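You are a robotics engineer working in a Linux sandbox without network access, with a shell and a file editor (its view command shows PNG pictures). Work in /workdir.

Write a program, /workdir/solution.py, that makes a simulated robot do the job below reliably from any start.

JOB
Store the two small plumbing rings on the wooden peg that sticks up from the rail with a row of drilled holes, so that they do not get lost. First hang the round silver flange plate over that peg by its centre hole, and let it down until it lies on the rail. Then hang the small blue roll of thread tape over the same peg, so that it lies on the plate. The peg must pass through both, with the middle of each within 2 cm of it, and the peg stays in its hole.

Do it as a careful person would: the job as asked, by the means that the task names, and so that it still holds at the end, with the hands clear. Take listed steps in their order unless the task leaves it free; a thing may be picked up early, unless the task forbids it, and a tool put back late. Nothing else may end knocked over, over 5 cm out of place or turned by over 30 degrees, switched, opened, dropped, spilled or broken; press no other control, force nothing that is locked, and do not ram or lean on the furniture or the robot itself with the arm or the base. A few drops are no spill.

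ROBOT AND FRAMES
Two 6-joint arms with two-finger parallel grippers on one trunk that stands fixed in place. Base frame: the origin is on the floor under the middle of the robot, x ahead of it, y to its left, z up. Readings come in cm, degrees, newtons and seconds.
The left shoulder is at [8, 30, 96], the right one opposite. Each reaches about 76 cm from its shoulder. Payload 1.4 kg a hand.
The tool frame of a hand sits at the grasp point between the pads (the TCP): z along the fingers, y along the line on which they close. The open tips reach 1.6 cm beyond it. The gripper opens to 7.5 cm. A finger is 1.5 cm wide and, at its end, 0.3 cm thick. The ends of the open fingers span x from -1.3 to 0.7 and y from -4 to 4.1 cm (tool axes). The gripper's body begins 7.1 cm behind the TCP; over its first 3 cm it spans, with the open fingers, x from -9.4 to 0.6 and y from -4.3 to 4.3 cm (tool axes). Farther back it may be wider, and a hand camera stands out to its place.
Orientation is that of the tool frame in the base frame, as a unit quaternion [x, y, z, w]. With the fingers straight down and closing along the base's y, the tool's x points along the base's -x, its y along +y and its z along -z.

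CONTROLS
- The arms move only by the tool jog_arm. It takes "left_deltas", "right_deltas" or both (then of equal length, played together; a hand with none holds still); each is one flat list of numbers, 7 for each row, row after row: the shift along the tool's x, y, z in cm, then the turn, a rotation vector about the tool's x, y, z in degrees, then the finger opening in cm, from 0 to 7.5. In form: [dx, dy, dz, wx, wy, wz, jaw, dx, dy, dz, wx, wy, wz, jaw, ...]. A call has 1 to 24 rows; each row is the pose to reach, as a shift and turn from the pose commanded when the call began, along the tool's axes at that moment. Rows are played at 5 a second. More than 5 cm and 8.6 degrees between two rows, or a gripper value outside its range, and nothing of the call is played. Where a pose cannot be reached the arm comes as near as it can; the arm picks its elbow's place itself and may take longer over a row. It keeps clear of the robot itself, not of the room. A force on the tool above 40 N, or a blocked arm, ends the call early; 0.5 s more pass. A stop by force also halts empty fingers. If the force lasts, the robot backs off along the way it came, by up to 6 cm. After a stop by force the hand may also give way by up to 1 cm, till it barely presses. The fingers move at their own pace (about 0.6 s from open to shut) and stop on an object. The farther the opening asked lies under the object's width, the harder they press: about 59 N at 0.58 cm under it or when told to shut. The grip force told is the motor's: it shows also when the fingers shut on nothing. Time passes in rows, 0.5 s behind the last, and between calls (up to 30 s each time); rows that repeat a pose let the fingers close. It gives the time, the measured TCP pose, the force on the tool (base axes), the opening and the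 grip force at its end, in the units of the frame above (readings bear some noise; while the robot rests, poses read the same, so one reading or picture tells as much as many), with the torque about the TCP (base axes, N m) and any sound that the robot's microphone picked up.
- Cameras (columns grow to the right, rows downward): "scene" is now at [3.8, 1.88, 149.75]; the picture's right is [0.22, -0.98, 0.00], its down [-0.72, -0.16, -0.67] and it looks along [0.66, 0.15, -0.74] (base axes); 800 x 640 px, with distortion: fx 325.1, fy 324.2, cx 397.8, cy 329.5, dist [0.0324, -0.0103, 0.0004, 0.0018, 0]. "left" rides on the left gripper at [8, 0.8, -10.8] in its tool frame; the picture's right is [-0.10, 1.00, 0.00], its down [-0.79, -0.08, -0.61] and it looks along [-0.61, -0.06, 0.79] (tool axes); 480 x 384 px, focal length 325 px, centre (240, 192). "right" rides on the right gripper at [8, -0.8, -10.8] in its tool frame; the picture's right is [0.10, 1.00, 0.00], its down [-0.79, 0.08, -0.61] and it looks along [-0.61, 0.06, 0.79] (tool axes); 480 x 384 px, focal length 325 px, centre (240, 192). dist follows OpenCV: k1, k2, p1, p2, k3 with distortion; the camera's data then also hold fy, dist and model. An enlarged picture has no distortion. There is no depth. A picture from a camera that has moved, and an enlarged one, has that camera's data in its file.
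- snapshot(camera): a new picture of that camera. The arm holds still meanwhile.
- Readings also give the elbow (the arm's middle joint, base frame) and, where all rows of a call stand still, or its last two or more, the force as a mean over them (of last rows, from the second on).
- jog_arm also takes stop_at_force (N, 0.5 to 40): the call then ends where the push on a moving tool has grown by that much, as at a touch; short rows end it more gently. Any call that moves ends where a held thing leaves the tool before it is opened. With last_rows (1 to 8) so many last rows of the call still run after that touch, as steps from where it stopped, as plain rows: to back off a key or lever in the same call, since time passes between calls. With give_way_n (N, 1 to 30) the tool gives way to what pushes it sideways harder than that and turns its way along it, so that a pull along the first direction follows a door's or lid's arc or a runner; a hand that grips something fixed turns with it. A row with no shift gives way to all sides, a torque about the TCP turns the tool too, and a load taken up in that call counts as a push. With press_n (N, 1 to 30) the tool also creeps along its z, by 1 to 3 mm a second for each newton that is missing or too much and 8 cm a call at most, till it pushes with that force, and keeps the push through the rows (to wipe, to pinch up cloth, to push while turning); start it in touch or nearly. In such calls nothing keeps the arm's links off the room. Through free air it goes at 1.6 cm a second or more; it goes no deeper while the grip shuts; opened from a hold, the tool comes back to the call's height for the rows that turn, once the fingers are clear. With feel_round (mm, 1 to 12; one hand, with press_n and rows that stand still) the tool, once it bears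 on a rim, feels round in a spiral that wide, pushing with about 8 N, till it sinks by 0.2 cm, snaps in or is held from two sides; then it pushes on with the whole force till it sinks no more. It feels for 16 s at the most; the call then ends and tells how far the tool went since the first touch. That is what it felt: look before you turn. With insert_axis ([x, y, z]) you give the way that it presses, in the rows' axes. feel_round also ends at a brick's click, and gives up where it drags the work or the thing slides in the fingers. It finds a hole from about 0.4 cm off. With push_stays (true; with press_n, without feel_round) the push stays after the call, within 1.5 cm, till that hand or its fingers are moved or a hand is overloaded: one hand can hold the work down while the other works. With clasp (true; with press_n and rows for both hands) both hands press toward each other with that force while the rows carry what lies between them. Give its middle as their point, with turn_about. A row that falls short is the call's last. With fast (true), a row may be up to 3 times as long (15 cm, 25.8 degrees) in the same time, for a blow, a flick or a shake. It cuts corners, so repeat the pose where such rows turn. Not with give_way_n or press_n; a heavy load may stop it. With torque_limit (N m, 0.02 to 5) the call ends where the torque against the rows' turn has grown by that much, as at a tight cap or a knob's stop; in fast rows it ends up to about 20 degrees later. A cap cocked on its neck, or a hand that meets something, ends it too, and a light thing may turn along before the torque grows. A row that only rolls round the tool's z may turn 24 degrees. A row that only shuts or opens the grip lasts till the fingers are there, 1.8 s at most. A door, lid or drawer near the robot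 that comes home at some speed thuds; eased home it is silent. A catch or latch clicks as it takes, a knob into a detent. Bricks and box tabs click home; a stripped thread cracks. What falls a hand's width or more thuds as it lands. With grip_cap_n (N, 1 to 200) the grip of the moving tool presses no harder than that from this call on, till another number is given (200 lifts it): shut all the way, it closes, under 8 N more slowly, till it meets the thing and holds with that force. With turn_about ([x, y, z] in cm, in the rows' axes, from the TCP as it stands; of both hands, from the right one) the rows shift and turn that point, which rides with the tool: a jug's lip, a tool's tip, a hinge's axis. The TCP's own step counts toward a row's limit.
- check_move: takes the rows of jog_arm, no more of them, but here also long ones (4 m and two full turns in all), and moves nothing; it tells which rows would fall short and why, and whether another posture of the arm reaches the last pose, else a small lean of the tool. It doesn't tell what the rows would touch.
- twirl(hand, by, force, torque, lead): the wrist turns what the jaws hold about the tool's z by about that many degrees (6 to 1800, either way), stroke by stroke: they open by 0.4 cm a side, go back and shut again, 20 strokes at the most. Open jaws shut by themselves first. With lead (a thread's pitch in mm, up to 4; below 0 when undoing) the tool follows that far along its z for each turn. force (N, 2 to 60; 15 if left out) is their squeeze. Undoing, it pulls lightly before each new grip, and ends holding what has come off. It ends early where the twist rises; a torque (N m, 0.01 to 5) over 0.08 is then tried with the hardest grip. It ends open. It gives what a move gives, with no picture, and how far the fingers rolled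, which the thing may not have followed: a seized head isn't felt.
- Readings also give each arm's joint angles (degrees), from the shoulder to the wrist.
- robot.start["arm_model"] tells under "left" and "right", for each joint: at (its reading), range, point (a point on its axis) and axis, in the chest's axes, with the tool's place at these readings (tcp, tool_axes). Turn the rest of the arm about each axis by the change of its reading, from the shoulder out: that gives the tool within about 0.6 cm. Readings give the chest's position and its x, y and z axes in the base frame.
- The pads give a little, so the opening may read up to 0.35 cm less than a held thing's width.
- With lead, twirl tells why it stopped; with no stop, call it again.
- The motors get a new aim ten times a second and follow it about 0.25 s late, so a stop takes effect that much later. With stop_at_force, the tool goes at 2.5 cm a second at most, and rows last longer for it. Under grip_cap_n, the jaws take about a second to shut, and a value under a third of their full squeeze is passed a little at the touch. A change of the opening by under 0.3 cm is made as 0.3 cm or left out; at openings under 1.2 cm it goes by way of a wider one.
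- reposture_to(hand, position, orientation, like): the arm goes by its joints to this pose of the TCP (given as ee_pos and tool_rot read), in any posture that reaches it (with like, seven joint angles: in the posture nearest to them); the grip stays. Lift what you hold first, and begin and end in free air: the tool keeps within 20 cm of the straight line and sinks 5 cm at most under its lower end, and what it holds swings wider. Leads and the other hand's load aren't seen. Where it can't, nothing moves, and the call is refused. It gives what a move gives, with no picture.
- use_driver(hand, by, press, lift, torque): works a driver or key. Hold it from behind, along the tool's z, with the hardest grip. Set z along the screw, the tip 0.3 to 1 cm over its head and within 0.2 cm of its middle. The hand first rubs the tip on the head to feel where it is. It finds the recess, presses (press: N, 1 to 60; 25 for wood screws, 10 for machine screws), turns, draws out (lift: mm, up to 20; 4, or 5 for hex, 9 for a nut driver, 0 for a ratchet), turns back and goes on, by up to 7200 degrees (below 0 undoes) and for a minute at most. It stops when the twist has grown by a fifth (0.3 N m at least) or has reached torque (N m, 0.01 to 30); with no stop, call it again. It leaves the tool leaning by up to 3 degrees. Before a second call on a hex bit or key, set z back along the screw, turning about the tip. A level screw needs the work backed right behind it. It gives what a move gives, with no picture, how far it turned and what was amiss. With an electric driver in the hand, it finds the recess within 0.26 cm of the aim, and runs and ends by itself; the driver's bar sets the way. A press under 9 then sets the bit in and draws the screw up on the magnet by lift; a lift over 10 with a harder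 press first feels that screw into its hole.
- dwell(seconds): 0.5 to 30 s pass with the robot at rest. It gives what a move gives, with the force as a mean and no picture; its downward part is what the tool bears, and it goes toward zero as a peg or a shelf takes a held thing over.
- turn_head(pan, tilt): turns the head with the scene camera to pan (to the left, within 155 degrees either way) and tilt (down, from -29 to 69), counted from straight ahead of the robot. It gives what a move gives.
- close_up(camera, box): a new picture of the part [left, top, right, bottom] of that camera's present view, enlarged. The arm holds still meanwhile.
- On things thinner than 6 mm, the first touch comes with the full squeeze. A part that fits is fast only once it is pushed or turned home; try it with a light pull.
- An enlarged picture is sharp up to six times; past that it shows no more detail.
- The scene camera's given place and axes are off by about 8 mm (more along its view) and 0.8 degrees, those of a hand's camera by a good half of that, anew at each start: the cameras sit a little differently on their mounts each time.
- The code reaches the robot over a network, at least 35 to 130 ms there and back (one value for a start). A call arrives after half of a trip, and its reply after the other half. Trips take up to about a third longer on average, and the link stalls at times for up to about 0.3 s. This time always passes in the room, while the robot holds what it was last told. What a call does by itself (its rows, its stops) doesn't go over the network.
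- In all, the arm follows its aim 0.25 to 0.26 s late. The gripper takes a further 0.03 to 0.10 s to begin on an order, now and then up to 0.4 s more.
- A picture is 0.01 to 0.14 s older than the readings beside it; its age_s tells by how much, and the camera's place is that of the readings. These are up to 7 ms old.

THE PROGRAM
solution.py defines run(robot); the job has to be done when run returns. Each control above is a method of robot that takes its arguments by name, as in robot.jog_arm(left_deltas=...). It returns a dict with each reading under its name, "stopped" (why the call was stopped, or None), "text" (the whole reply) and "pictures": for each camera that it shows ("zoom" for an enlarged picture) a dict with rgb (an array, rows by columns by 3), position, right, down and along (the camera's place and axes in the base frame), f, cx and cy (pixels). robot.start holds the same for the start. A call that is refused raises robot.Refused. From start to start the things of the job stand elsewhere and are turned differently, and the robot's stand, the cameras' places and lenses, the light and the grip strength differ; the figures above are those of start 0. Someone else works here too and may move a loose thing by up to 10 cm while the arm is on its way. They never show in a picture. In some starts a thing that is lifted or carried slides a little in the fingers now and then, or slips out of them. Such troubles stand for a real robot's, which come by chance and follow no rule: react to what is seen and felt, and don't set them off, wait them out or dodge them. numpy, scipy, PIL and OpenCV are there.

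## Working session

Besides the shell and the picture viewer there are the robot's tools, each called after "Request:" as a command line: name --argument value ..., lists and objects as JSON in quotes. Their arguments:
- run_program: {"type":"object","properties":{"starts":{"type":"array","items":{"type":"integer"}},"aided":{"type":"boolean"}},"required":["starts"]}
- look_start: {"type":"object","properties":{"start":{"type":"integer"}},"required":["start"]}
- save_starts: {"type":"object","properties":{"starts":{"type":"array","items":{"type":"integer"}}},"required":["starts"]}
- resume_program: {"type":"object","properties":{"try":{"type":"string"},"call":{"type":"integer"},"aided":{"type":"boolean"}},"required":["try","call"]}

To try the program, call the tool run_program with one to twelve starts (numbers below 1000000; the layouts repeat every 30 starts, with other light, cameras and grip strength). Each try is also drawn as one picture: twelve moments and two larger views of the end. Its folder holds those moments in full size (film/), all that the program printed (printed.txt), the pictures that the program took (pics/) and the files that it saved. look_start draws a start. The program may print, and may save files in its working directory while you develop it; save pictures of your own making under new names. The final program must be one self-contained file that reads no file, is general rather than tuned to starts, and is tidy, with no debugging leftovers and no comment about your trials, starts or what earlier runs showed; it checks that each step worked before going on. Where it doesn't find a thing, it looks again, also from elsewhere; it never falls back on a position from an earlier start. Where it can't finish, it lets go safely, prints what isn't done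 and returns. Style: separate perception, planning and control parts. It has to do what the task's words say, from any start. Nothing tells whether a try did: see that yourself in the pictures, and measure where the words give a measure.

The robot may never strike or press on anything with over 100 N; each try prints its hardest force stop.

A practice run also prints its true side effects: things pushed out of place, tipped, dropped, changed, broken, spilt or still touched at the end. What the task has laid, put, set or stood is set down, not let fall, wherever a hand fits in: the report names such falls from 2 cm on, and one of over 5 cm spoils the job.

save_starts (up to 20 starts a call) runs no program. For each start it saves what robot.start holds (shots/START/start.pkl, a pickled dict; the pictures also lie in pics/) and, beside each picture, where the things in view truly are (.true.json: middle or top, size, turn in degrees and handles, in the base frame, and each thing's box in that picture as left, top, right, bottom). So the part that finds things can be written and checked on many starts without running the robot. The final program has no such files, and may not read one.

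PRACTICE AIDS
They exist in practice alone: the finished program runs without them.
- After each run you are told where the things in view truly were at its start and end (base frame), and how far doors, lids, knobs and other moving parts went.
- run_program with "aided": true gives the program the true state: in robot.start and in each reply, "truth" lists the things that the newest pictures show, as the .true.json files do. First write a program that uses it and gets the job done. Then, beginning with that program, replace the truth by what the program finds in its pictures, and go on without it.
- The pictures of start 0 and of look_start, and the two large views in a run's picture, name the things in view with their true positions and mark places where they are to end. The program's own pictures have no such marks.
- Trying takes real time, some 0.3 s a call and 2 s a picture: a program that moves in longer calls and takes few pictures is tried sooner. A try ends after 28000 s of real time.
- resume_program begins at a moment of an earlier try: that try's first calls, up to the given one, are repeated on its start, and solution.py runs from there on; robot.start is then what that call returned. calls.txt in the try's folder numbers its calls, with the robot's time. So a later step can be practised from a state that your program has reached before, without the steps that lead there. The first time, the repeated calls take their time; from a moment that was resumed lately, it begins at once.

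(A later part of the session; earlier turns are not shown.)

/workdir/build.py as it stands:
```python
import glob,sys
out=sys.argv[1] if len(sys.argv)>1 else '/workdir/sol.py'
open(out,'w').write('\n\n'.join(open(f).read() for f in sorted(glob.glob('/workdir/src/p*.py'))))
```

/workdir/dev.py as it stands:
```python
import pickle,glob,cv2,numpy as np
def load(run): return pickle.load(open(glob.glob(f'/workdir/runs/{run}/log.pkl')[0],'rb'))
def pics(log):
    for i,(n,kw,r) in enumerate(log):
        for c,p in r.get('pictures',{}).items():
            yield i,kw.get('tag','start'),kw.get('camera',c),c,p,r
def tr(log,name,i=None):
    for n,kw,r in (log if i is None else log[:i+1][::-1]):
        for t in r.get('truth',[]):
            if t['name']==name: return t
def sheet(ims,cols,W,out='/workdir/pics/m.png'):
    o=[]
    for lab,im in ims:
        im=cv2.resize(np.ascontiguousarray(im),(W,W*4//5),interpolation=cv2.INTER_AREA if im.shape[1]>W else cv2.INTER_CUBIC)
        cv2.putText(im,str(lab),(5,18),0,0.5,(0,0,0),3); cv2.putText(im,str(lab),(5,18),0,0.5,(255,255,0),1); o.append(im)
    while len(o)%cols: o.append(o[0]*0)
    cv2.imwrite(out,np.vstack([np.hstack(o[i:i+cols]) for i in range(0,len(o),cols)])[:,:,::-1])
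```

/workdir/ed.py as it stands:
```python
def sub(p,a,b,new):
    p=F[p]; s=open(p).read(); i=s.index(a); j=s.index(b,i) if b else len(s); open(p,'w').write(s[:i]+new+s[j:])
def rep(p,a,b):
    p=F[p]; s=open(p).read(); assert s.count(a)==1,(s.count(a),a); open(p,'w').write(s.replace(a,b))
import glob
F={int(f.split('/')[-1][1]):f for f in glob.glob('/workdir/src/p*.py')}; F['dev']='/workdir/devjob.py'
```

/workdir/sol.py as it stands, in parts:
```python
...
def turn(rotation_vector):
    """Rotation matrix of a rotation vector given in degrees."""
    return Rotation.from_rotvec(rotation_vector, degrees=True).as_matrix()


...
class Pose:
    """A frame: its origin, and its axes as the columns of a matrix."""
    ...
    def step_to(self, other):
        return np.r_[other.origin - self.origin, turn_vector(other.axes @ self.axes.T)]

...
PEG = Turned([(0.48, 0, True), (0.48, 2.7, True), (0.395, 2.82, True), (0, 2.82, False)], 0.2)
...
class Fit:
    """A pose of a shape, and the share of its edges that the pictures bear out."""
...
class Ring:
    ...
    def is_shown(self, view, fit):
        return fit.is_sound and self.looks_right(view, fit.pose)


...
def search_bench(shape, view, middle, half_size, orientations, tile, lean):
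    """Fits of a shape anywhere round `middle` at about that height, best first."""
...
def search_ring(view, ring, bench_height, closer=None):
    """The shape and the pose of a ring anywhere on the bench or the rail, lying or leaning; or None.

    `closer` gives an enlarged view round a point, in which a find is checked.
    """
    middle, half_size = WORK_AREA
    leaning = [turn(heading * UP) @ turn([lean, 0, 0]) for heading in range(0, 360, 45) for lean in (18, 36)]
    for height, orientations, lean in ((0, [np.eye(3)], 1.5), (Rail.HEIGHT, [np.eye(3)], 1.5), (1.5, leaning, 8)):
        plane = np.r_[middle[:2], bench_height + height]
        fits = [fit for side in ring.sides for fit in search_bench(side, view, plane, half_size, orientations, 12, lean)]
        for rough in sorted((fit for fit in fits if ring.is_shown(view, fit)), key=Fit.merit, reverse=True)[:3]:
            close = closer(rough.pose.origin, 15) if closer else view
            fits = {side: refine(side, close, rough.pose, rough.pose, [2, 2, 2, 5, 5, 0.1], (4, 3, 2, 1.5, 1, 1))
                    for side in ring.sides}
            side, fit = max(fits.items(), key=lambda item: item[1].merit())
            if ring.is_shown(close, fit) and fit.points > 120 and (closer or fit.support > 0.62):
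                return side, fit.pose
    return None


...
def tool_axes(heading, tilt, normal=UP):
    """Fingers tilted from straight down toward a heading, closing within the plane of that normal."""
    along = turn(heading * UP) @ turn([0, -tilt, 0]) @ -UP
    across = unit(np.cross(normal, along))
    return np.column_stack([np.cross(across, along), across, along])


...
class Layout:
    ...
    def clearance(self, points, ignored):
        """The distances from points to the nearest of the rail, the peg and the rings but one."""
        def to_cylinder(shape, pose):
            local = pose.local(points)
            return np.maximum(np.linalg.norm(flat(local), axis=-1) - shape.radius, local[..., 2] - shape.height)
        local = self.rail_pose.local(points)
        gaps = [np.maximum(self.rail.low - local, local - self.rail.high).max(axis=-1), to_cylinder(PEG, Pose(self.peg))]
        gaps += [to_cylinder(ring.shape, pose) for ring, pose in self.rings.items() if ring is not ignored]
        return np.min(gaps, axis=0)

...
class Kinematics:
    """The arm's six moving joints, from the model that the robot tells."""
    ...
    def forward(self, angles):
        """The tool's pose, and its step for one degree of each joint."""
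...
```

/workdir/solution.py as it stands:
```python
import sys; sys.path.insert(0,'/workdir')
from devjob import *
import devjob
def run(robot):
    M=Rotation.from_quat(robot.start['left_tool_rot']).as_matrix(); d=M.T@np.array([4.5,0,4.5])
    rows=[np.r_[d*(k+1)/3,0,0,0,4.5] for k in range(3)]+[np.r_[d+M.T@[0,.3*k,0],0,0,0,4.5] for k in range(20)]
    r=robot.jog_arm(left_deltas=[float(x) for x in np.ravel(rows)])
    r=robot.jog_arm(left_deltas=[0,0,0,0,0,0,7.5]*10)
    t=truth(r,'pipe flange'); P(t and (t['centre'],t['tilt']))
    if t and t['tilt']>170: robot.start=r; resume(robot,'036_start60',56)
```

```bash
cd /workdir; sed 's/array//g' runs/045_start60/dbg.txt | grep -v both | cut -c1-150; cat > t50.py <<'E'
from dev import *
from sol import *
np.set_printoptions(precision=1,suppress=True,linewidth=200)
st=load('044_start76')[0][2]; K=Kinematics(st,'left'); print(K.limits.T, K.points, K.tool.origin)
from scipy.optimize import least_squares
def ik(pose):
    best=None
    for r in (-100,0,100):
      for y in (-50,50):
        q0=np.clip(K.rest+[0,0,0,-40,y,r],K.limits[:,0]+1,K.limits[:,1]-1)
        s=least_squares(lambda q:K.forward(q)[0].step_to(pose)*[1,1,1,.3,.3,.3],q0,bounds=K.limits.T,max_nfev=40)
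        if best is None or s.cost<best.cost: best=s
    return best
for tilt in (50,65,80):
  for hd in (-75,-45,0,45,75):
    o=[]
    for roll in (180,150):
        s=ik(Pose([54,15,94],tool_axes(hd,tilt)@turn([0,0,roll]))); o+=[round(s.cost,1),s.x]
    print(tilt,hd,*o)
E
python t50.py
```

```text
([55.8, 14.0, 90.5], 180)
survey [(([55.7, 13.8, 90.7]), 0, 8.2), (([64.6,  5.6, 90.5]), 0, 17.1)] FLIPPED 0 [55.8, 14.0, 90.5]180 [64.5, 5.8, 90.7]
 down flan 4 [0.01 0.07 0.48] l t109 tr[42. -0.] op7.48 0.2N el91
grasped [ 0.2  -0.03  0.07] l t117 tr[40. -0.] op6.04 16.1N el87 [55.3, 14.3, 91.9]177 [64.5, 5.8, 90.7]
 release flan room 0.09 lag [ 0.09 -0.01 -0.58] lean 1 [65.3, 23.5, 93.9]179 [64.5, 5.8, 90.7]
inspect 1 [65.4, 23.5, 93.8]180 [64.5, 5.8, 90.7]
 down roll 5 [ 0.04 -0.04  0.45] l t154 tr[48. -0.] op6.88 0.0N el42
grasped [-0.03  0.01  0.36] l t159 tr[49. -1.] op5.24 16.6N el34 [65.4, 23.6, 93.8]180 [64.6, 5.8, 94.9]2
 release roll room 0.04 lag [ 0.22 -0.12  0.26] lean 1 [65.4, 23.6, 93.9]180 [65.3, 23.5, 95.1]
inspect 2 [65.4, 23.6, 93.8]180 [65.3, 23.5, 95.0]
END l t185 tr[25.  0.] op6.84 0.1N el93 [65.4, 23.6, 93.8]180 [65.3, 23.5, 95.0]
[[-145.  -85.    5.  -85.    5. -115.]
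 [ 170.  115.  172.   85.  175.  115.]] [[  6.   30.   91.9]
 [  8.   30.   96. ]
 [ 19.8  30.1 119.6]
 [ 44.1  30.2 112.6]
 [ 48.   30.2 105.2]
 [ 44.   30.2 101.7]] [39.6 30.3 88.6]
50 -75 0.0 [ -0.   37.5  86.1  39.3  42.3 112.6] 12.2 [ -2.8  48.4  67.3  68.5  36.8 115. ]
50 -45 31.6 [ -2.4  33.   91.7  35.6  46.5 115. ] 87.2 [ -7.1  47.1  73.2  66.8  31.2 115. ]
50 0 58.5 [  38.1   31.6   93.3   34.6  132.1 -115. ] 7.9 [  31.6   22.5  109.4    8.5  117.3 -115. ]
50 45 0.0 [  35.1   41.7   78.5   48.2  139.  -105.2] 0.0 [ 35.1  46.9  68.4  53.2 139.  -75.2]
50 75 4.7 [ 34.4  62.4  41.   85.  138.5 -71.9] 7.2 [ 33.6  65.3  34.1  85.  139.2 -45.5]
65 -75 0.1 [ -2.1  40.4  91.9  25.1  27.8 115. ] 8.8 [ -4.   49.8  74.   61.   23.2 115. ]
65 -45 37.4 [ -4.5  34.7  97.2  23.6  35.5 115. ] 78.8 [ -7.8  48.2  79.5  58.8  19.5 115. ]
65 0 65.2 [  39.9   32.5   99.7   21.8  141.7 -115. ] 13.7 [  33.7   24.   117.7  -12.1  124.8 -115. ]
65 45 0.0 [  36.8   43.5   86.2   33.4  153.8 -108.8] 0.0 [ 36.9  47.8  77.   38.4 153.8 -78.6]
65 75 7.4 [ 35.7  65.6  43.9  85.  151.9 -68.7] 9.8 [ 35.   68.8  36.2  85.  152.8 -43.2]
80 -75 2.1 [ -3.3  46.8  90.7  17.8  13.9 115. ] 7.1 [ -4.   53.1  78.   54.    9.3 115. ]
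80 -45 48.2 [ -6.   38.7  98.9  14.   24.7 115. ] 57.4 [   6.6   41.5  130.4  -85.    44.5 -115. ]
80 0 77.6 [  41.4   35.6  102.4   11.   151.2 -115. ] 24.8 [  35.2   28.3  121.9  -30.6  131.  -115. ]
80 45 0.3 [  37.5   48.1   89.5   17.8  167.8 -115. ] 0.0 [ 37.3  49.   89.2   4.7 167.4 -97.8]
80 75 12.1 [ 35.7  68.8  46.8  85.  164.9 -66.2] 13.9 [ 35.3  72.6  37.7  85.  166.2 -41.6]
```

```bash
cd /workdir; cat > src/p0_head.py <<'E'
"""Hang the flange plate and then the roll of thread tape on the peg of the drilled rail.

Perception fits edge models of the rail, the rings and the fingers to the pictures. Planning picks hand
poses that are within reach and clear of the other things. Control steers by the hand's camera, checks each
step, and after a setback lets go safely and looks anew. Lengths are in cm, angles in degrees.
"""

import copy

import cv2
import numpy as np
from scipy.spatial.transform import Rotation
from scipy.stats import qmc
E
python build.py; awk 'length>120{print FILENAME":"FNR": "length}' src/*.py; python -m pyflakes sol.py 2>&1 | head; python - <<'E'
import re
s=open('/workdir/sol.py').read()
for n in set(re.findall(r'def (\w+)',s))|set(re.findall(r'^([A-Z_]+) =',s,re.M))|set(re.findall(r'self\.(\w+)\s*[=,]',s)):
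    if len(re.findall(r'\b'+n+r'\b',s))<2: print('unused',n)
E
```

```text
src/p4_find.py:125: 121
src/p5_plan.py:132: 121
python3.13: No module named pyflakes
unused __matmul__
unused run
```

```bash
cd /workdir; cat > e5.py <<'E'
from ed import *
rep(4,'''        fits = [fit for side in ring.sides for fit in search_bench(side, view, plane, half_size, orientations, 12, lean)]
        for rough in sorted((fit for fit in fits if ring.is_shown(view, fit)), key=Fit.merit, reverse=True)[:3]:
''','''        finds = [fit for side in ring.sides
                 for fit in search_bench(side, view, plane, half_size, orientations, 12, lean)]
        for rough in sorted((fit for fit in finds if ring.is_shown(view, fit)), key=Fit.merit, reverse=True)[:3]:
''')
rep(5,'''        gaps = [np.maximum(self.rail.low - local, local - self.rail.high).max(axis=-1), to_cylinder(PEG, Pose(self.peg))]
''','''        gaps = [np.maximum(self.rail.low - local, local - self.rail.high).max(axis=-1),
                to_cylinder(PEG, Pose(self.peg))]
''')
E
python e5.py; python build.py; python build.py /workdir/solution.py; python -c "import solution"; wc -l solution.py; cp solution.py good_v1.py
```

```text
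1491 solution.py
```

Request:
run_program --starts '[90,91,92,93,94,95,96,97,98,99]'

```text
start 90: the program ran to its end; ended at 138 s after 96 calls; force stops 0; side effects: none; picture: runs/046_start90/film.png
truly, at the start (base frame, cm): pipe flange middle [55.0, 5.0, 90.5], turned 0.0 degrees; fitter's bench top top [93.0, 5.0, 90.0], turned 90.0 degrees; thread tape middle [64.5, 5.8, 90.7], turned -92.0 degrees; sanding disc middle [55.5, 32.0, 90.1], turned 0.0 degrees; cabinet knob middle [57.3, -32.0, 91.7], turned 65.0 degrees; shelf pin middle [55.0, -20.0, 90.8], turned 178.0 degrees; hardware tray middle [61.0, -25.0, 91.5], turned 90.0 degrees; cabinet knob middle [61.8, -32.4, 91.7], turned 93.0 degrees; cup hinge middle [62.4, -25.4, 91.1], turned -171.0 degrees; shelf pin middle [59.3, -12.4, 90.8], turned -163.0 degrees; wood glue bottle middle [58.0, 47.0, 98.4], turned 60.0 degrees; cabinet knob middle [65.8, -32.3, 91.7], turned 95.0 degrees; joining peg middle [65.0, 23.5, 93.7], turned 0.0 degrees; cup hinge middle [62.5, -17.3, 91.1], turned -177.0 degrees; dowelled rail middle [65.0, 21.0, 91.7], turned 90.0 degrees; shelf pin middle [63.3, -12.5, 90.8], turned -171.0 degrees
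truly, at the end (base frame, cm): pipe flange middle [65.2, 23.4, 93.8], turned -3.0 degrees; fitter's bench top top [93.0, 5.0, 90.0], turned 90.0 degrees; thread tape middle [64.9, 23.7, 95.0], turned -106.0 degrees; sanding disc middle [55.5, 32.0, 90.1], turned 0.0 degrees; cabinet knob middle [57.3, -32.0, 91.7], turned 65.0 degrees; shelf pin middle [55.0, -20.0, 90.8], turned 178.0 degrees; hardware tray middle [61.0, -25.0, 91.5], turned 90.0 degrees; cabinet knob middle [61.8, -32.4, 91.7], turned 93.0 degrees; wood glue bottle middle [58.0, 47.0, 98.4], turned 60.0 degrees; cup hinge middle [62.4, -25.4, 91.1], turned -171.0 degrees; joining peg middle [65.0, 23.5, 93.7], turned 0.0 degrees; dowelled rail middle [65.0, 21.0, 91.7], turned 90.0 degrees; shelf pin middle [59.3, -12.4, 90.8], turned -163.0 degrees; cabinet knob middle [65.8, -32.3, 91.7], turned 95.0 degrees; cup hinge middle [62.5, -17.3, 91.1], turned -177.0 degrees; shelf pin middle [63.3, -12.5, 90.8], turned -171.0 degrees
truly, parts that move: hinge stile screw slides from 0 (shut) to 14 (open) mm: 0 at the start, 0 to 0 on the way, 0 at the end
Done: the flange plate lies on the peg.
Done: the roll of tape lies on the peg.

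start 91: the program ran to its end; ended at 159 s after 108 calls; force stops 0; side effects: none; picture: runs/046_start91/film.png
truly, at the start (base frame, cm): pipe flange middle [60.0, 5.0, 90.5], turned 0.0 degrees; fitter's bench top top [98.0, 5.0, 90.0], turned 90.0 degrees; thread tape middle [57.2, 12.4, 90.7], turned -89.0 degrees; sanding disc middle [60.5, 32.0, 90.1], turned 0.0 degrees; cabinet knob middle [62.3, -32.0, 91.7], turned 65.0 degrees; hardware tray middle [66.0, -25.0, 91.5], turned 90.0 degrees; cabinet knob middle [66.8, -32.4, 91.7], turned 93.0 degrees; cup hinge middle [67.4, -25.4, 91.1], turned -171.0 degrees; wood glue bottle middle [63.0, 47.0, 98.4], turned 60.0 degrees; shelf pin middle [64.3, -12.4, 90.8], turned -163.0 degrees; cup hinge middle [67.5, -17.3, 91.1], turned -177.0 degrees; cabinet knob middle [70.8, -32.3, 91.7], turned 95.0 degrees; joining peg middle [70.0, 23.5, 93.7], turned 0.0 degrees; dowelled rail middle [70.0, 21.0, 91.7], turned 90.0 degrees; cabinet knob middle [71.2, -36.8, 91.7], turned 110.0 degrees; shelf pin middle [68.3, -12.5, 90.8], turned -171.0 degrees
truly, at the end (base frame, cm): pipe flange middle [70.2, 23.6, 93.8], turned -3.0 degrees; fitter's bench top top [98.0, 5.0, 90.0], turned 90.0 degrees; thread tape middle [70.1, 23.6, 95.0], turned -76.0 degrees; sanding disc middle [60.5, 32.0, 90.1], turned 0.0 degrees; cabinet knob middle [62.3, -32.0, 91.7], turned 65.0 degrees; hardware tray middle [66.0, -25.0, 91.5], turned 90.0 degrees; cabinet knob middle [66.8, -32.4, 91.7], turned 93.0 degrees; cup hinge middle [67.4, -25.4, 91.1], turned -171.0 degrees; joining peg middle [70.0, 23.5, 93.7], turned 0.0 degrees; shelf pin middle [64.3, -12.4, 90.8], turned -163.0 degrees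; dowelled rail middle [70.0, 21.0, 91.7], turned 90.0 degrees; cup hinge middle [67.5, -17.3, 91.1], turned -177.0 degrees; cabinet knob middle [70.8, -32.3, 91.7], turned 95.0 degrees; cabinet knob middle [71.2, -36.8, 91.7], turned 110.0 degrees; shelf pin middle [68.3, -12.5, 90.8], turned -171.0 degrees; shelf pin middle [71.7, -12.4, 90.8], turned -165.0 degrees
truly, parts that move: hinge stile screw slides from 0 (shut) to 14 (open) mm: 0 at the start, 0 to 0 on the way, 0 at the end
Done: the flange plate lies on the peg.
Done: the roll of tape lies on the peg.

start 92: the program ran to its end; ended at 379 s after 254 calls; force stops 0; side effects: none; picture: runs/046_start92/film.png
truly, at the start (base frame, cm): pipe flange middle [60.0, 5.0, 90.5], turned 0.0 degrees; fitter's bench top top [98.0, 5.0, 90.0], turned 90.0 degrees; thread tape middle [57.7, 20.9, 90.7], turned 95.0 degrees; sanding disc middle [60.5, 32.0, 90.1], turned 0.0 degrees; cabinet knob middle [62.3, -32.0, 91.7], turned 65.0 degrees; cabinet knob middle [61.7, -36.8, 91.7], turned 70.0 degrees; hardware tray middle [66.0, -25.0, 91.5], turned 90.0 degrees; cabinet knob middle [66.8, -32.4, 91.7], turned 93.0 degrees; cabinet knob middle [66.4, -37.1, 91.7], turned 84.0 degrees; cup hinge middle [67.4, -25.4, 91.1], turned -171.0 degrees; wood glue bottle middle [63.0, 47.0, 98.4], turned 60.0 degrees; shelf pin middle [64.3, -12.4, 90.8], turned -163.0 degrees; joining peg middle [70.0, 23.5, 93.7], turned 0.0 degrees; cabinet knob middle [70.8, -32.3, 91.7], turned 95.0 degrees; cup hinge middle [67.5, -17.3, 91.1], turned -177.0 degrees; dowelled rail middle [70.0, 21.0, 91.7], turned 90.0 degrees
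truly, at the end (base frame, cm): pipe flange middle [70.3, 23.5, 93.8], turned -1.0 degrees; fitter's bench top top [98.0, 5.0, 90.0], turned 90.0 degrees; thread tape middle [70.0, 23.6, 95.0], turned 99.0 degrees; sanding disc middle [60.5, 32.0, 90.1], turned 0.0 degrees; cabinet knob middle [62.3, -32.0, 91.7], turned 65.0 degrees; cabinet knob middle [61.7, -36.8, 91.7], turned 70.0 degrees; hardware tray middle [66.0, -25.0, 91.5], turned 90.0 degrees; cabinet knob middle [66.8, -32.4, 91.7], turned 93.0 degrees; cabinet knob middle [66.4, -37.1, 91.7], turned 84.0 degrees; joining peg middle [70.0, 23.5, 93.7], turned 0.0 degrees; cup hinge middle [67.4, -25.4, 91.1], turned -171.0 degrees; dowelled rail middle [70.0, 21.0, 91.7], turned 90.0 degrees; shelf pin middle [64.3, -12.4, 90.8], turned -163.0 degrees; cabinet knob middle [70.8, -32.3, 91.7], turned 95.0 degrees; cup hinge middle [67.5, -17.3, 91.1], turned -177.0 degrees; cabinet knob middle [71.2, -36.8, 91.7], turned 110.0 degrees
truly, parts that move: hinge stile screw slides from 0 (shut) to 14 (open) mm: 0 at the start, 0 to 0 on the way, 0 at the end
Setback: the flange plate is not between the fingers.
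Setback: the flange plate is not to be seen between the fingers.
Setback: the flange plate is not between the fingers.
Done: the flange plate lies on the peg.
Done: the roll of tape lies on the peg.

start 93: the program ran to its end; ended at 282 s after 173 calls; force stops 0; side effects: none; picture: runs/046_start93/film.png
truly, at the start (base frame, cm): pipe flange middle [60.0, 0.0, 90.5], turned 0.0 degrees; fitter's bench top top [98.0, 0.0, 90.0], turned 90.0 degrees; thread tape middle [60.9, 9.9, 90.7], turned 141.0 degrees; shelf pin middle [60.0, -25.0, 90.8], turned 178.0 degrees; sanding disc middle [60.5, 27.0, 90.1], turned 0.0 degrees; hardware tray middle [66.0, -30.0, 91.5], turned 90.0 degrees; wood glue bottle middle [63.0, 42.0, 98.4], turned 60.0 degrees; shelf pin middle [64.3, -17.4, 90.8], turned -163.0 degrees; cup hinge middle [67.4, -30.4, 91.1], turned -171.0 degrees; cup hinge middle [67.5, -22.3, 91.1], turned -177.0 degrees; shelf pin middle [68.3, -17.5, 90.8], turned -171.0 degrees; cabinet knob middle [70.8, -37.3, 91.7], turned 95.0 degrees; joining peg middle [70.0, 18.5, 93.7], turned 0.0 degrees; dowelled rail middle [70.0, 16.0, 91.7], turned 90.0 degrees; shelf pin middle [71.7, -17.4, 90.8], turned -165.0 degrees; drawer pull middle [73.0, -58.0, 90.5], turned 80.0 degrees
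truly, at the end (base frame, cm): pipe flange middle [69.8, 18.5, 93.8], turned -7.0 degrees; fitter's bench top top [98.0, 0.0, 90.0], turned 90.0 degrees; thread tape middle [70.3, 18.8, 95.0], turned 153.0 degrees; shelf pin middle [60.0, -25.0, 90.8], turned 178.0 degrees; sanding disc middle [60.5, 27.0, 90.1], turned 0.0 degrees; cabinet knob middle [62.3, -37.0, 91.7], turned 65.0 degrees; wood glue bottle middle [63.0, 42.0, 98.4], turned 60.0 degrees; cabinet knob middle [61.7, -41.8, 91.7], turned 70.0 degrees; hardware tray middle [66.0, -30.0, 91.5], turned 90.0 degrees; shelf pin middle [64.3, -17.4, 90.8], turned -163.0 degrees; cabinet knob middle [66.8, -37.4, 91.7], turned 93.0 degrees; cup hinge middle [67.4, -30.4, 91.1], turned -171.0 degrees; cup hinge middle [67.5, -22.3, 91.1], turned -177.0 degrees; cabinet knob middle [66.4, -42.1, 91.7], turned 84.0 degrees; shelf pin middle [68.3, -17.5, 90.8], turned -171.0 degrees; joining peg middle [70.1, 18.5, 93.7], turned -7.0 degrees
truly, parts that move: digital level button slides from 0 (shut) to 4 (open) mm: -0 at the start, -0 to -0 on the way, -0 at the end; hinge stile screw slides from 0 (shut) to 14 (open) mm: 0 at the start, 0 to 0 on the way, 0 at the end
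Setback: the flange plate is not where it was.
Setback: the rail is not where it was.
Setback: the roll of tape does not go down the peg.
Done: the flange plate lies on the peg.
Done: the roll of tape lies on the peg.

start 94: the program ran to its end; ended at 142 s after 102 calls; force stops 0; side effects: none; picture: runs/046_start94/film.png
truly, at the start (base frame, cm): pipe flange middle [55.0, 0.0, 90.5], turned 0.0 degrees; fitter's bench top top [93.0, 0.0, 90.0], turned 90.0 degrees; thread tape middle [50.7, 11.8, 90.7], turned 128.0 degrees; sanding disc middle [55.5, 27.0, 90.1], turned 0.0 degrees; shelf pin middle [55.0, -25.0, 90.8], turned 178.0 degrees; cabinet knob middle [57.3, -37.0, 91.7], turned 65.0 degrees; hardware tray middle [61.0, -30.0, 91.5], turned 90.0 degrees; wood glue bottle middle [58.0, 42.0, 98.4], turned 60.0 degrees; shelf pin middle [59.3, -17.4, 90.8], turned -163.0 degrees; cup hinge middle [62.4, -30.4, 91.1], turned -171.0 degrees; cup hinge middle [62.5, -22.3, 91.1], turned -177.0 degrees; shelf pin middle [63.3, -17.5, 90.8], turned -171.0 degrees; joining peg middle [65.0, 18.5, 93.7], turned 0.0 degrees; dowelled rail middle [65.0, 16.0, 91.7], turned 90.0 degrees; shelf pin middle [66.7, -17.4, 90.8], turned -165.0 degrees; sanding disc middle [58.0, 56.0, 90.1], turned 0.0 degrees
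truly, at the end (base frame, cm): pipe flange middle [65.1, 18.7, 93.8], turned -12.0 degrees; fitter's bench top top [93.0, 0.0, 90.0], turned 90.0 degrees; thread tape middle [65.2, 18.7, 95.1], turned 139.0 degrees; shelf pin middle [55.0, -25.0, 90.8], turned 178.0 degrees; sanding disc middle [55.5, 27.0, 90.1], turned 0.0 degrees; cabinet knob middle [57.3, -37.0, 91.7], turned 65.0 degrees; hardware tray middle [61.0, -30.0, 91.5], turned 90.0 degrees; shelf pin middle [59.3, -17.4, 90.8], turned -163.0 degrees; cup hinge middle [62.4, -30.4, 91.1], turned -171.0 degrees; cup hinge middle [62.5, -22.3, 91.1], turned -177.0 degrees; joining peg middle [65.0, 18.6, 93.7], turned 0.0 degrees; shelf pin middle [63.3, -17.5, 90.8], turned -171.0 degrees; dowelled rail middle [65.0, 16.1, 91.7], turned 90.0 degrees; shelf pin middle [66.7, -17.4, 90.8], turned -165.0 degrees; sanding disc middle [58.0, 56.0, 90.1], turned 0.0 degrees; filled rail middle [82.0, 30.0, 90.9], turned 86.0 degrees
truly, parts that move: hinge stile screw slides from 0 (shut) to 14 (open) mm: 0 at the start, 0 to 0 on the way, 0 at the end; drill chuck turns from 0 (shut) to 360 (open) degrees: 0 at the start, 0 to 0 on the way, 0 at the end
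Done: the flange plate lies on the peg.
Done: the roll of tape lies on the peg.

start 95: the program ran to its end; ended at 136 s after 96 calls; force stops 0; side effects: none; picture: runs/046_start95/film.png
truly, at the start (base frame, cm): pipe flange middle [55.0, 0.0, 90.5], turned 0.0 degrees; fitter's bench top top [93.0, 0.0, 90.0], turned 90.0 degrees; thread tape middle [56.6, 14.8, 90.7], turned -112.0 degrees; shelf pin middle [55.0, -25.0, 90.8], turned 178.0 degrees; sanding disc middle [55.5, 27.0, 90.1], turned 0.0 degrees; hardware tray middle [61.0, -30.0, 91.5], turned 90.0 degrees; shelf pin middle [59.3, -17.4, 90.8], turned -163.0 degrees; wood glue bottle middle [58.0, 42.0, 98.4], turned 60.0 degrees; cup hinge middle [62.4, -30.4, 91.1], turned -171.0 degrees; cup hinge middle [62.5, -22.3, 91.1], turned -177.0 degrees; shelf pin middle [63.3, -17.5, 90.8], turned -171.0 degrees; joining peg middle [65.0, 18.5, 93.7], turned 0.0 degrees; dowelled rail middle [65.0, 16.0, 91.7], turned 90.0 degrees; shelf pin middle [66.7, -17.4, 90.8], turned -165.0 degrees; drawer pull middle [68.0, -58.0, 90.5], turned 80.0 degrees; digital level button middle [72.5, 54.8, 95.0], slid to -0.0 (shut 0.0, open 0.4)
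truly, at the end (base frame, cm): pipe flange middle [65.0, 18.6, 93.8], turned -9.0 degrees; fitter's bench top top [93.0, 0.0, 90.0], turned 90.0 degrees; thread tape middle [64.9, 18.6, 95.1], turned -107.0 degrees; shelf pin middle [55.0, -25.0, 90.8], turned 178.0 degrees; sanding disc middle [55.5, 27.0, 90.1], turned 0.0 degrees; hardware tray middle [61.0, -30.0, 91.5], turned 90.0 degrees; shelf pin middle [59.3, -17.4, 90.8], turned -163.0 degrees; cup hinge middle [62.4, -30.4, 91.1], turned -171.0 degrees; cup hinge middle [62.5, -22.3, 91.1], turned -177.0 degrees; joining peg middle [65.0, 18.5, 93.7], turned 0.0 degrees; shelf pin middle [63.3, -17.5, 90.8], turned -171.0 degrees; dowelled rail middle [65.0, 16.0, 91.7], turned 90.0 degrees; shelf pin middle [66.7, -17.4, 90.8], turned -165.0 degrees; sanding disc middle [58.0, 56.0, 90.1], turned 0.0 degrees; filled rail middle [82.0, 30.0, 90.9], turned 86.0 degrees; drawer pull middle [68.0, -58.0, 90.5], turned 80.0 degrees
truly, parts that move: digital level button slides from 0 (shut) to 4 (open) mm: -0 at the start, -0 to -0 on the way, -0 at the end; hinge stile screw slides from 0 (shut) to 14 (open) mm: 0 at the start, 0 to 0 on the way, 0 at the end
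Done: the flange plate lies on the peg.
Done: the roll of tape lies on the peg.

start 96: the program ran to its end; ended at 143 s after 104 calls; force stops 0; side effects: none; picture: runs/046_start96/film.png
truly, at the start (base frame, cm): pipe flange middle [60.0, 5.0, 90.5], turned 0.0 degrees; fitter's bench top top [98.0, 5.0, 90.0], turned 90.0 degrees; thread tape middle [60.2, 21.2, 90.7], turned -46.0 degrees; sanding disc middle [60.5, 32.0, 90.1], turned 0.0 degrees; cabinet knob middle [62.3, -32.0, 91.7], turned 65.0 degrees; cabinet knob middle [61.7, -36.8, 91.7], turned 70.0 degrees; hardware tray middle [66.0, -25.0, 91.5], turned 90.0 degrees; cabinet knob middle [66.8, -32.4, 91.7], turned 93.0 degrees; cabinet knob middle [66.4, -37.1, 91.7], turned 84.0 degrees; cup hinge middle [67.4, -25.4, 91.1], turned -171.0 degrees; wood glue bottle middle [63.0, 47.0, 98.4], turned 60.0 degrees; shelf pin middle [64.3, -12.4, 90.8], turned -163.0 degrees; cabinet knob middle [70.8, -32.3, 91.7], turned 95.0 degrees; joining peg middle [70.0, 23.5, 93.7], turned 0.0 degrees; cup hinge middle [67.5, -17.3, 91.1], turned -177.0 degrees; dowelled rail middle [70.0, 21.0, 91.7], turned 90.0 degrees
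truly, at the end (base frame, cm): pipe flange middle [69.8, 23.3, 93.8], turned -7.0 degrees; fitter's bench top top [98.0, 5.0, 90.0], turned 90.0 degrees; thread tape middle [70.0, 23.6, 95.0], turned -42.0 degrees; sanding disc middle [60.5, 32.0, 90.1], turned 0.0 degrees; cabinet knob middle [62.3, -32.0, 91.7], turned 65.0 degrees; cabinet knob middle [61.7, -36.8, 91.7], turned 70.0 degrees; hardware tray middle [66.0, -25.0, 91.5], turned 90.0 degrees; cabinet knob middle [66.8, -32.4, 91.7], turned 93.0 degrees; cabinet knob middle [66.4, -37.1, 91.7], turned 84.0 degrees; joining peg middle [70.0, 23.5, 93.7], turned 0.0 degrees; cup hinge middle [67.4, -25.4, 91.1], turned -171.0 degrees; dowelled rail middle [70.0, 21.0, 91.7], turned 90.0 degrees; shelf pin middle [64.3, -12.4, 90.8], turned -163.0 degrees; cabinet knob middle [70.8, -32.3, 91.7], turned 95.0 degrees; cup hinge middle [67.5, -17.3, 91.1], turned -177.0 degrees; cabinet knob middle [71.2, -36.8, 91.7], turned 110.0 degrees
truly, parts that move: hinge stile screw slides from 0 (shut) to 14 (open) mm: 0 at the start, 0 to 0 on the way, 0 at the end
Done: the flange plate lies on the peg.
Done: the roll of tape lies on the peg.

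start 97: the program ran to its end; ended at 147 s after 104 calls; force stops 0; side effects: none; picture: runs/046_start97/film.png
truly, at the start (base frame, cm): pipe flange middle [55.0, 0.0, 90.5], turned 0.0 degrees; fitter's bench top top [93.0, 0.0, 90.0], turned 90.0 degrees; thread tape middle [56.9, 14.3, 90.7], turned -169.0 degrees; shelf pin middle [55.0, -25.0, 90.8], turned 178.0 degrees; sanding disc middle [55.5, 27.0, 90.1], turned 0.0 degrees; cabinet knob middle [57.3, -37.0, 91.7], turned 65.0 degrees; hardware tray middle [61.0, -30.0, 91.5], turned 90.0 degrees; shelf pin middle [59.3, -17.4, 90.8], turned -163.0 degrees; wood glue bottle middle [58.0, 42.0, 98.4], turned 60.0 degrees; cup hinge middle [62.4, -30.4, 91.1], turned -171.0 degrees; cabinet knob middle [61.8, -37.4, 91.7], turned 93.0 degrees; cup hinge middle [62.5, -22.3, 91.1], turned -177.0 degrees; shelf pin middle [63.3, -17.5, 90.8], turned -171.0 degrees; cabinet knob middle [65.8, -37.3, 91.7], turned 95.0 degrees; joining peg middle [65.0, 18.5, 93.7], turned 0.0 degrees; dowelled rail middle [65.0, 16.0, 91.7], turned 90.0 degrees
truly, at the end (base frame, cm): pipe flange middle [65.1, 18.4, 93.8], turned -7.0 degrees; fitter's bench top top [93.0, 0.0, 90.0], turned 90.0 degrees; thread tape middle [65.0, 18.5, 95.1], turned -162.0 degrees; shelf pin middle [55.0, -25.0, 90.8], turned 178.0 degrees; sanding disc middle [55.5, 27.0, 90.1], turned 0.0 degrees; cabinet knob middle [57.3, -37.0, 91.7], turned 65.0 degrees; hardware tray middle [61.0, -30.0, 91.5], turned 90.0 degrees; shelf pin middle [59.3, -17.4, 90.8], turned -163.0 degrees; cup hinge middle [62.4, -30.4, 91.1], turned -171.0 degrees; cabinet knob middle [61.8, -37.4, 91.7], turned 93.0 degrees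; cup hinge middle [62.5, -22.3, 91.1], turned -177.0 degrees; joining peg middle [65.0, 18.5, 93.7], turned 0.0 degrees; shelf pin middle [63.3, -17.5, 90.8], turned -171.0 degrees; cabinet knob middle [65.8, -37.3, 91.7], turned 95.0 degrees; dowelled rail middle [65.0, 16.0, 91.7], turned 90.0 degrees; shelf pin middle [66.7, -17.4, 90.8], turned -165.0 degrees
truly, parts that move: hinge stile screw slides from 0 (shut) to 14 (open) mm: 0 at the start, 0 to 0 on the way, 0 at the end
Setback: the flange plate is not where it was.
Done: the flange plate lies on the peg.
Done: the roll of tape lies on the peg.

start 98: the program ran to its end; ended at 207 s after 132 calls; force stops 0; side effects: none; picture: runs/046_start98/film.png
truly, at the start (base frame, cm): pipe flange middle [55.0, 0.0, 90.5], turned 0.0 degrees; fitter's bench top top [93.0, 0.0, 90.0], turned 90.0 degrees; thread tape middle [53.4, 8.7, 90.7], turned -170.0 degrees; shelf pin middle [55.0, -25.0, 90.8], turned 178.0 degrees; sanding disc middle [55.5, 27.0, 90.1], turned 0.0 degrees; cabinet knob middle [57.3, -37.0, 91.7], turned 65.0 degrees; hardware tray middle [61.0, -30.0, 91.5], turned 90.0 degrees; shelf pin middle [59.3, -17.4, 90.8], turned -163.0 degrees; wood glue bottle middle [58.0, 42.0, 98.4], turned 60.0 degrees; cup hinge middle [62.4, -30.4, 91.1], turned -171.0 degrees; cup hinge middle [62.5, -22.3, 91.1], turned -177.0 degrees; shelf pin middle [63.3, -17.5, 90.8], turned -171.0 degrees; cabinet knob middle [65.8, -37.3, 91.7], turned 95.0 degrees; joining peg middle [65.0, 18.5, 93.7], turned 0.0 degrees; dowelled rail middle [65.0, 16.0, 91.7], turned 90.0 degrees; shelf pin middle [66.7, -17.4, 90.8], turned -165.0 degrees
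truly, at the end (base frame, cm): pipe flange middle [65.3, 18.3, 93.8], turned -17.0 degrees; fitter's bench top top [93.0, 0.0, 90.0], turned 90.0 degrees; thread tape middle [65.1, 18.6, 95.0], turned -158.0 degrees; shelf pin middle [55.0, -25.0, 90.8], turned 178.0 degrees; sanding disc middle [55.5, 27.0, 90.1], turned 0.0 degrees; cabinet knob middle [57.3, -37.0, 91.7], turned 65.0 degrees; hardware tray middle [61.0, -30.0, 91.5], turned 90.0 degrees; shelf pin middle [59.3, -17.4, 90.8], turned -163.0 degrees; cup hinge middle [62.4, -30.4, 91.1], turned -171.0 degrees; cup hinge middle [62.5, -22.3, 91.1], turned -177.0 degrees; joining peg middle [65.0, 18.5, 93.7], turned 0.0 degrees; shelf pin middle [63.3, -17.5, 90.8], turned -171.0 degrees; dowelled rail middle [65.0, 16.0, 91.7], turned 90.0 degrees; shelf pin middle [66.7, -17.4, 90.8], turned -165.0 degrees; sanding disc middle [58.0, 56.0, 90.1], turned 0.0 degrees; drawer pull middle [62.0, -60.0, 90.5], turned 97.0 degrees
truly, parts that move: hinge stile screw slides from 0 (shut) to 14 (open) mm: 0 at the start, 0 to 0 on the way, 0 at the end
Setback: the fingers do not get to the flange plate.
Done: the flange plate lies on the peg.
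Done: the roll of tape lies on the peg.

start 99: the program ran to its end; ended at 174 s after 116 calls; force stops 0; side effects: none; picture: runs/046_start99/film.png
truly, at the start (base frame, cm): pipe flange middle [55.0, -5.0, 90.5], turned 0.0 degrees; fitter's bench top top [93.0, -5.0, 90.0], turned 90.0 degrees; thread tape middle [51.2, 5.9, 90.7], turned -130.0 degrees; shelf pin middle [55.0, -30.0, 90.8], turned 178.0 degrees; sanding disc middle [55.5, 22.0, 90.1], turned 0.0 degrees; wood glue bottle middle [58.0, 37.0, 98.4], turned 60.0 degrees; shelf pin middle [59.3, -22.4, 90.8], turned -163.0 degrees; hardware tray middle [61.0, -35.0, 91.5], turned 90.0 degrees; cup hinge middle [62.5, -27.3, 91.1], turned -177.0 degrees; cup hinge middle [62.4, -35.4, 91.1], turned -171.0 degrees; shelf pin middle [63.3, -22.5, 90.8], turned -171.0 degrees; sanding disc middle [58.0, 51.0, 90.1], turned 0.0 degrees; shelf pin middle [66.7, -22.4, 90.8], turned -165.0 degrees; joining peg middle [65.0, 13.5, 93.7], turned 0.0 degrees; dowelled rail middle [65.0, 11.0, 91.7], turned 90.0 degrees; digital level button middle [72.5, 49.8, 95.0], slid to -0.0 (shut 0.0, open 0.4)
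truly, at the end (base frame, cm): pipe flange middle [65.3, 13.4, 93.8], turned -18.0 degrees; fitter's bench top top [93.0, -5.0, 90.0], turned 90.0 degrees; thread tape middle [65.1, 13.5, 95.0], turned -121.0 degrees; shelf pin middle [55.0, -30.0, 90.8], turned 178.0 degrees; wood glue bottle middle [58.0, 37.0, 98.4], turned 60.0 degrees; sanding disc middle [55.5, 22.0, 90.1], turned 0.0 degrees; shelf pin middle [59.3, -22.4, 90.8], turned -163.0 degrees; hardware tray middle [61.0, -35.0, 91.5], turned 90.0 degrees; cup hinge middle [62.5, -27.3, 91.1], turned -177.0 degrees; cup hinge middle [62.4, -35.4, 91.1], turned -171.0 degrees; shelf pin middle [63.3, -22.5, 90.8], turned -171.0 degrees; sanding disc middle [58.0, 51.0, 90.1], turned 0.0 degrees; shelf pin middle [66.7, -22.4, 90.8], turned -165.0 degrees; joining peg middle [65.0, 13.5, 93.7], turned 0.0 degrees; dowelled rail middle [65.0, 11.0, 91.7], turned 90.0 degrees; digital level middle [72.0, 57.0, 92.2], turned 92.0 degrees
truly, parts that move: digital level button slides from 0 (shut) to 4 (open) mm: -0 at the start, -0 to -0 on the way, -0 at the end; hinge stile screw slides from 0 (shut) to 14 (open) mm: 0 at the start, 0 to 0 on the way, 0 at the end; drill chuck turns from 0 (shut) to 360 (open) degrees: 0 at the start, 0 to 0 on the way, 0 at the end
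Done: the flange plate lies on the peg.
Done: the roll of tape lies on the peg.
```

```bash
cd /workdir; ls runs/046_start93/pics | grep -v json | wc -l; ls runs/046_start93/pics | grep -v json | tail -42 | tr '\n' ' '; echo; sed -n '1,400p' runs/046_start93/calls.txt | awk '{printf "%s:%s:%s ",$1,$2,substr($4,1,1)}' | cut -c1-2600; cat runs/046_start93/pics/$(ls runs/046_start93/pics | grep json | tail -1) | cut -c1-400
```

```text
81
099_left.png 102_left.png 104_left.png 106_left.png 111_left.png 115_zoom.png 116_zoom.png 117_zoom.png 118_zoom.png 120_left.png 124_left.png 127_left.png 129_left.png 131_left.png 133_left.png 135_left.png 140_left.png 142_left.png 145_left.png 147_left.png 149_left.png 151_left.png 153_left.png 156_left.png 164_zoom.png 165_zoom.png 166_zoom.png 167_zoom.png 169_left.png 173_left.png 175_left.png 177_left.png 179_left.png 181_left.png 186_left.png 188_left.png 190_left.png 193_left.png 195_left.png 197_left.png 199_left.png 204_left.png 
1:2.0:j 2:2.1:s 3:2.4:c 4:4.2:c 5:5.4:c 6:6.1:c 7:9.2:j 8:9.3:s 9:16.9:j 10:19.8:j 11:19.9:s 12:22.1:j 13:25.8:j 14:25.9:c 15:27.9:c 16:29.1:c 17:29.9:c 18:33.1:j 19:33.2:s 20:38.0:j 21:40.9:j 22:41.0:s 23:46.8:j 24:50.4:j 25:50.5:s 26:53.9:j 27:54.0:s 28:56.2:j 29:56.4:s 30:58.4:j 31:58.5:s 32:62.2:j 33:62.3:s 34:66.1:j 35:66.2:s 36:68.1:j 37:68.2:s 38:72.6:j 39:76.2:j 40:80.3:j 41:84.6:j 42:84.7:s 43:88.1:j 44:88.2:s 45:90.6:j 46:90.7:s 47:93.0:j 48:93.1:s 49:94.7:j 50:94.8:s 51:97.2:j 52:97.3:s 53:98.9:j 54:99.0:s 55:100.6:j 56:100.8:s 57:102.4:j 58:102.5:s 59:104.0:j 60:104.1:s 61:105.5:j 62:107.1:j 63:110.8:j 64:112.0:j 65:114.2:j 66:114.3:s 67:117.3:j 68:117.4:s 69:120.0:j 70:120.1:s 71:121.9:j 72:122.0:s 73:124.2:j 74:124.3:s 75:125.9:j 76:127.5:j 77:133.3:j 78:133.4:s 79:138.5:j 80:138.6:s 81:142.1:j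 82:142.3:s 83:144.3:j 84:144.4:s 85:146.4:j 86:146.5:s 87:148.3:j 88:150.8:j 89:152.8:j 90:153.0:s 91:156.0:j 92:159.1:j 93:159.2:c 94:161.8:c 95:163.4:c 96:164.1:c 97:167.4:j 98:167.5:s 99:171.0:j 100:173.3:j 101:173.4:s 102:176.4:j 103:176.5:s 104:178.1:j 105:178.2:s 106:180.4:j 107:180.6:s 108:182.8:j 109:182.8:s 110:184.3:j 111:184.4:s 112:185.9:j 113:187.6:j 114:190.2:j 115:190.3:s 116:193.6:j 117:193.7:s 118:197.4:j 119:197.6:s 120:199.5:j 121:199.6:s 122:202.0:j 123:202.1:s 124:204.8:j 125:204.9:s 126:207.0:j 127:207.1:s 128:209.0:j 129:209.1:s 130:214.1:j 131:217.2:j 132:218.6:j 133:221.4:j 134:222.8:j 135:225.9:j 136:226.0:c 137:227.9:c 138:229.0:c 139:229.6:c 140:232.9:j 141:233.0:s 142:236.3:j 143:238.1:j 144:238.2:s 145:240.9:j 146:241.0:s 147:243.4:j 148:243.5:s 149:245.1:j 150:245.2:s 151:247.2:j 152:247.3:s 153:248.9:j 154:250.5:j 155:252.9:j 156:253.0:s 157:255.7:j 158:255.8:s 159:261.0:j 160:261.1:s 161:263.1:j 162:263.2:s 163:266.2:j 164:266.3:s 165:269.3:j 166:269.4:s 167:271.6:j 168:271.7:s 169:273.4:j 170:275.8:j 171:277.8:j 172:277.9:s 173:282.2:j 
{"position": [49.18, 23.2, 101.27], "right": [0.2726, 0.9588, 0.0804], "down": [0.0131, -0.0872, 0.9961], "along": [0.962, -0.2705, -0.0363], "f": 325.0, "cx": 240.0, "cy": 192.0, "age_s": 0.026}
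```

View /workdir/runs/046_start93/film.png

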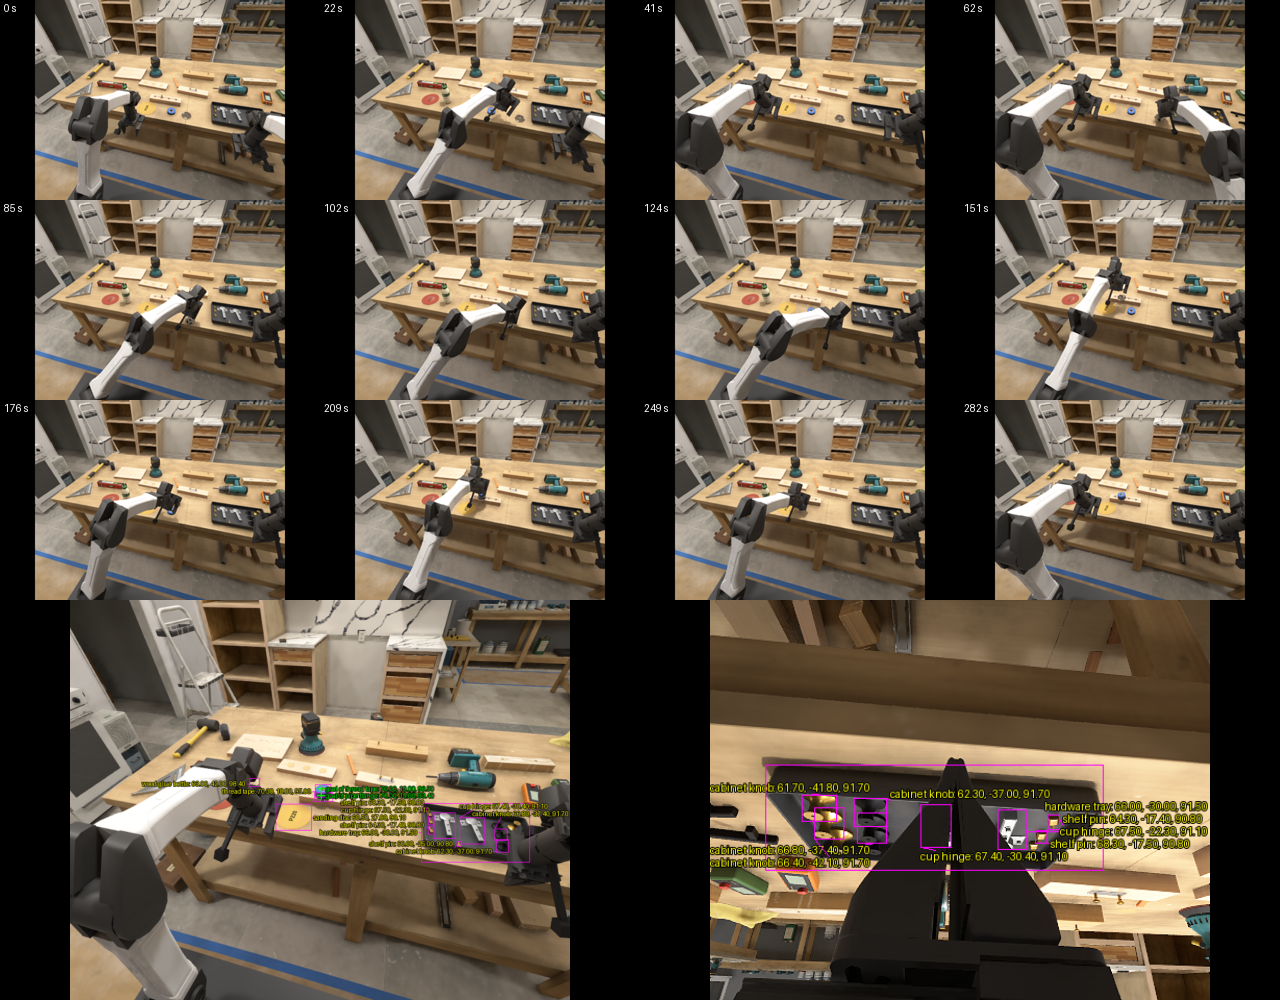

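```bash
cd /workdir && cmp solution.py good_v1.py && echo same && wc -l solution.py && ls runs | tail -15 && cat runs/046_start92/printed.txt runs/046_start93/printed.txt
```

```text
same
1491 solution.py
044_start82
044_start83
044_start84
044_start85
045_start60
046_start90
046_start91
046_start92
046_start93
046_start94
046_start95
046_start96
046_start97
046_start98
046_start99
Setback: the flange plate is not between the fingers.
Setback: the flange plate is not to be seen between the fingers.
Setback: the flange plate is not between the fingers.
Done: the flange plate lies on the peg.
Done: the roll of tape lies on the peg.
Setback: the flange plate is not where it was.
Setback: the rail is not where it was.
Setback: the roll of tape does not go down the peg.
Done: the flange plate lies on the peg.
Done: the roll of tape lies on the peg.
```

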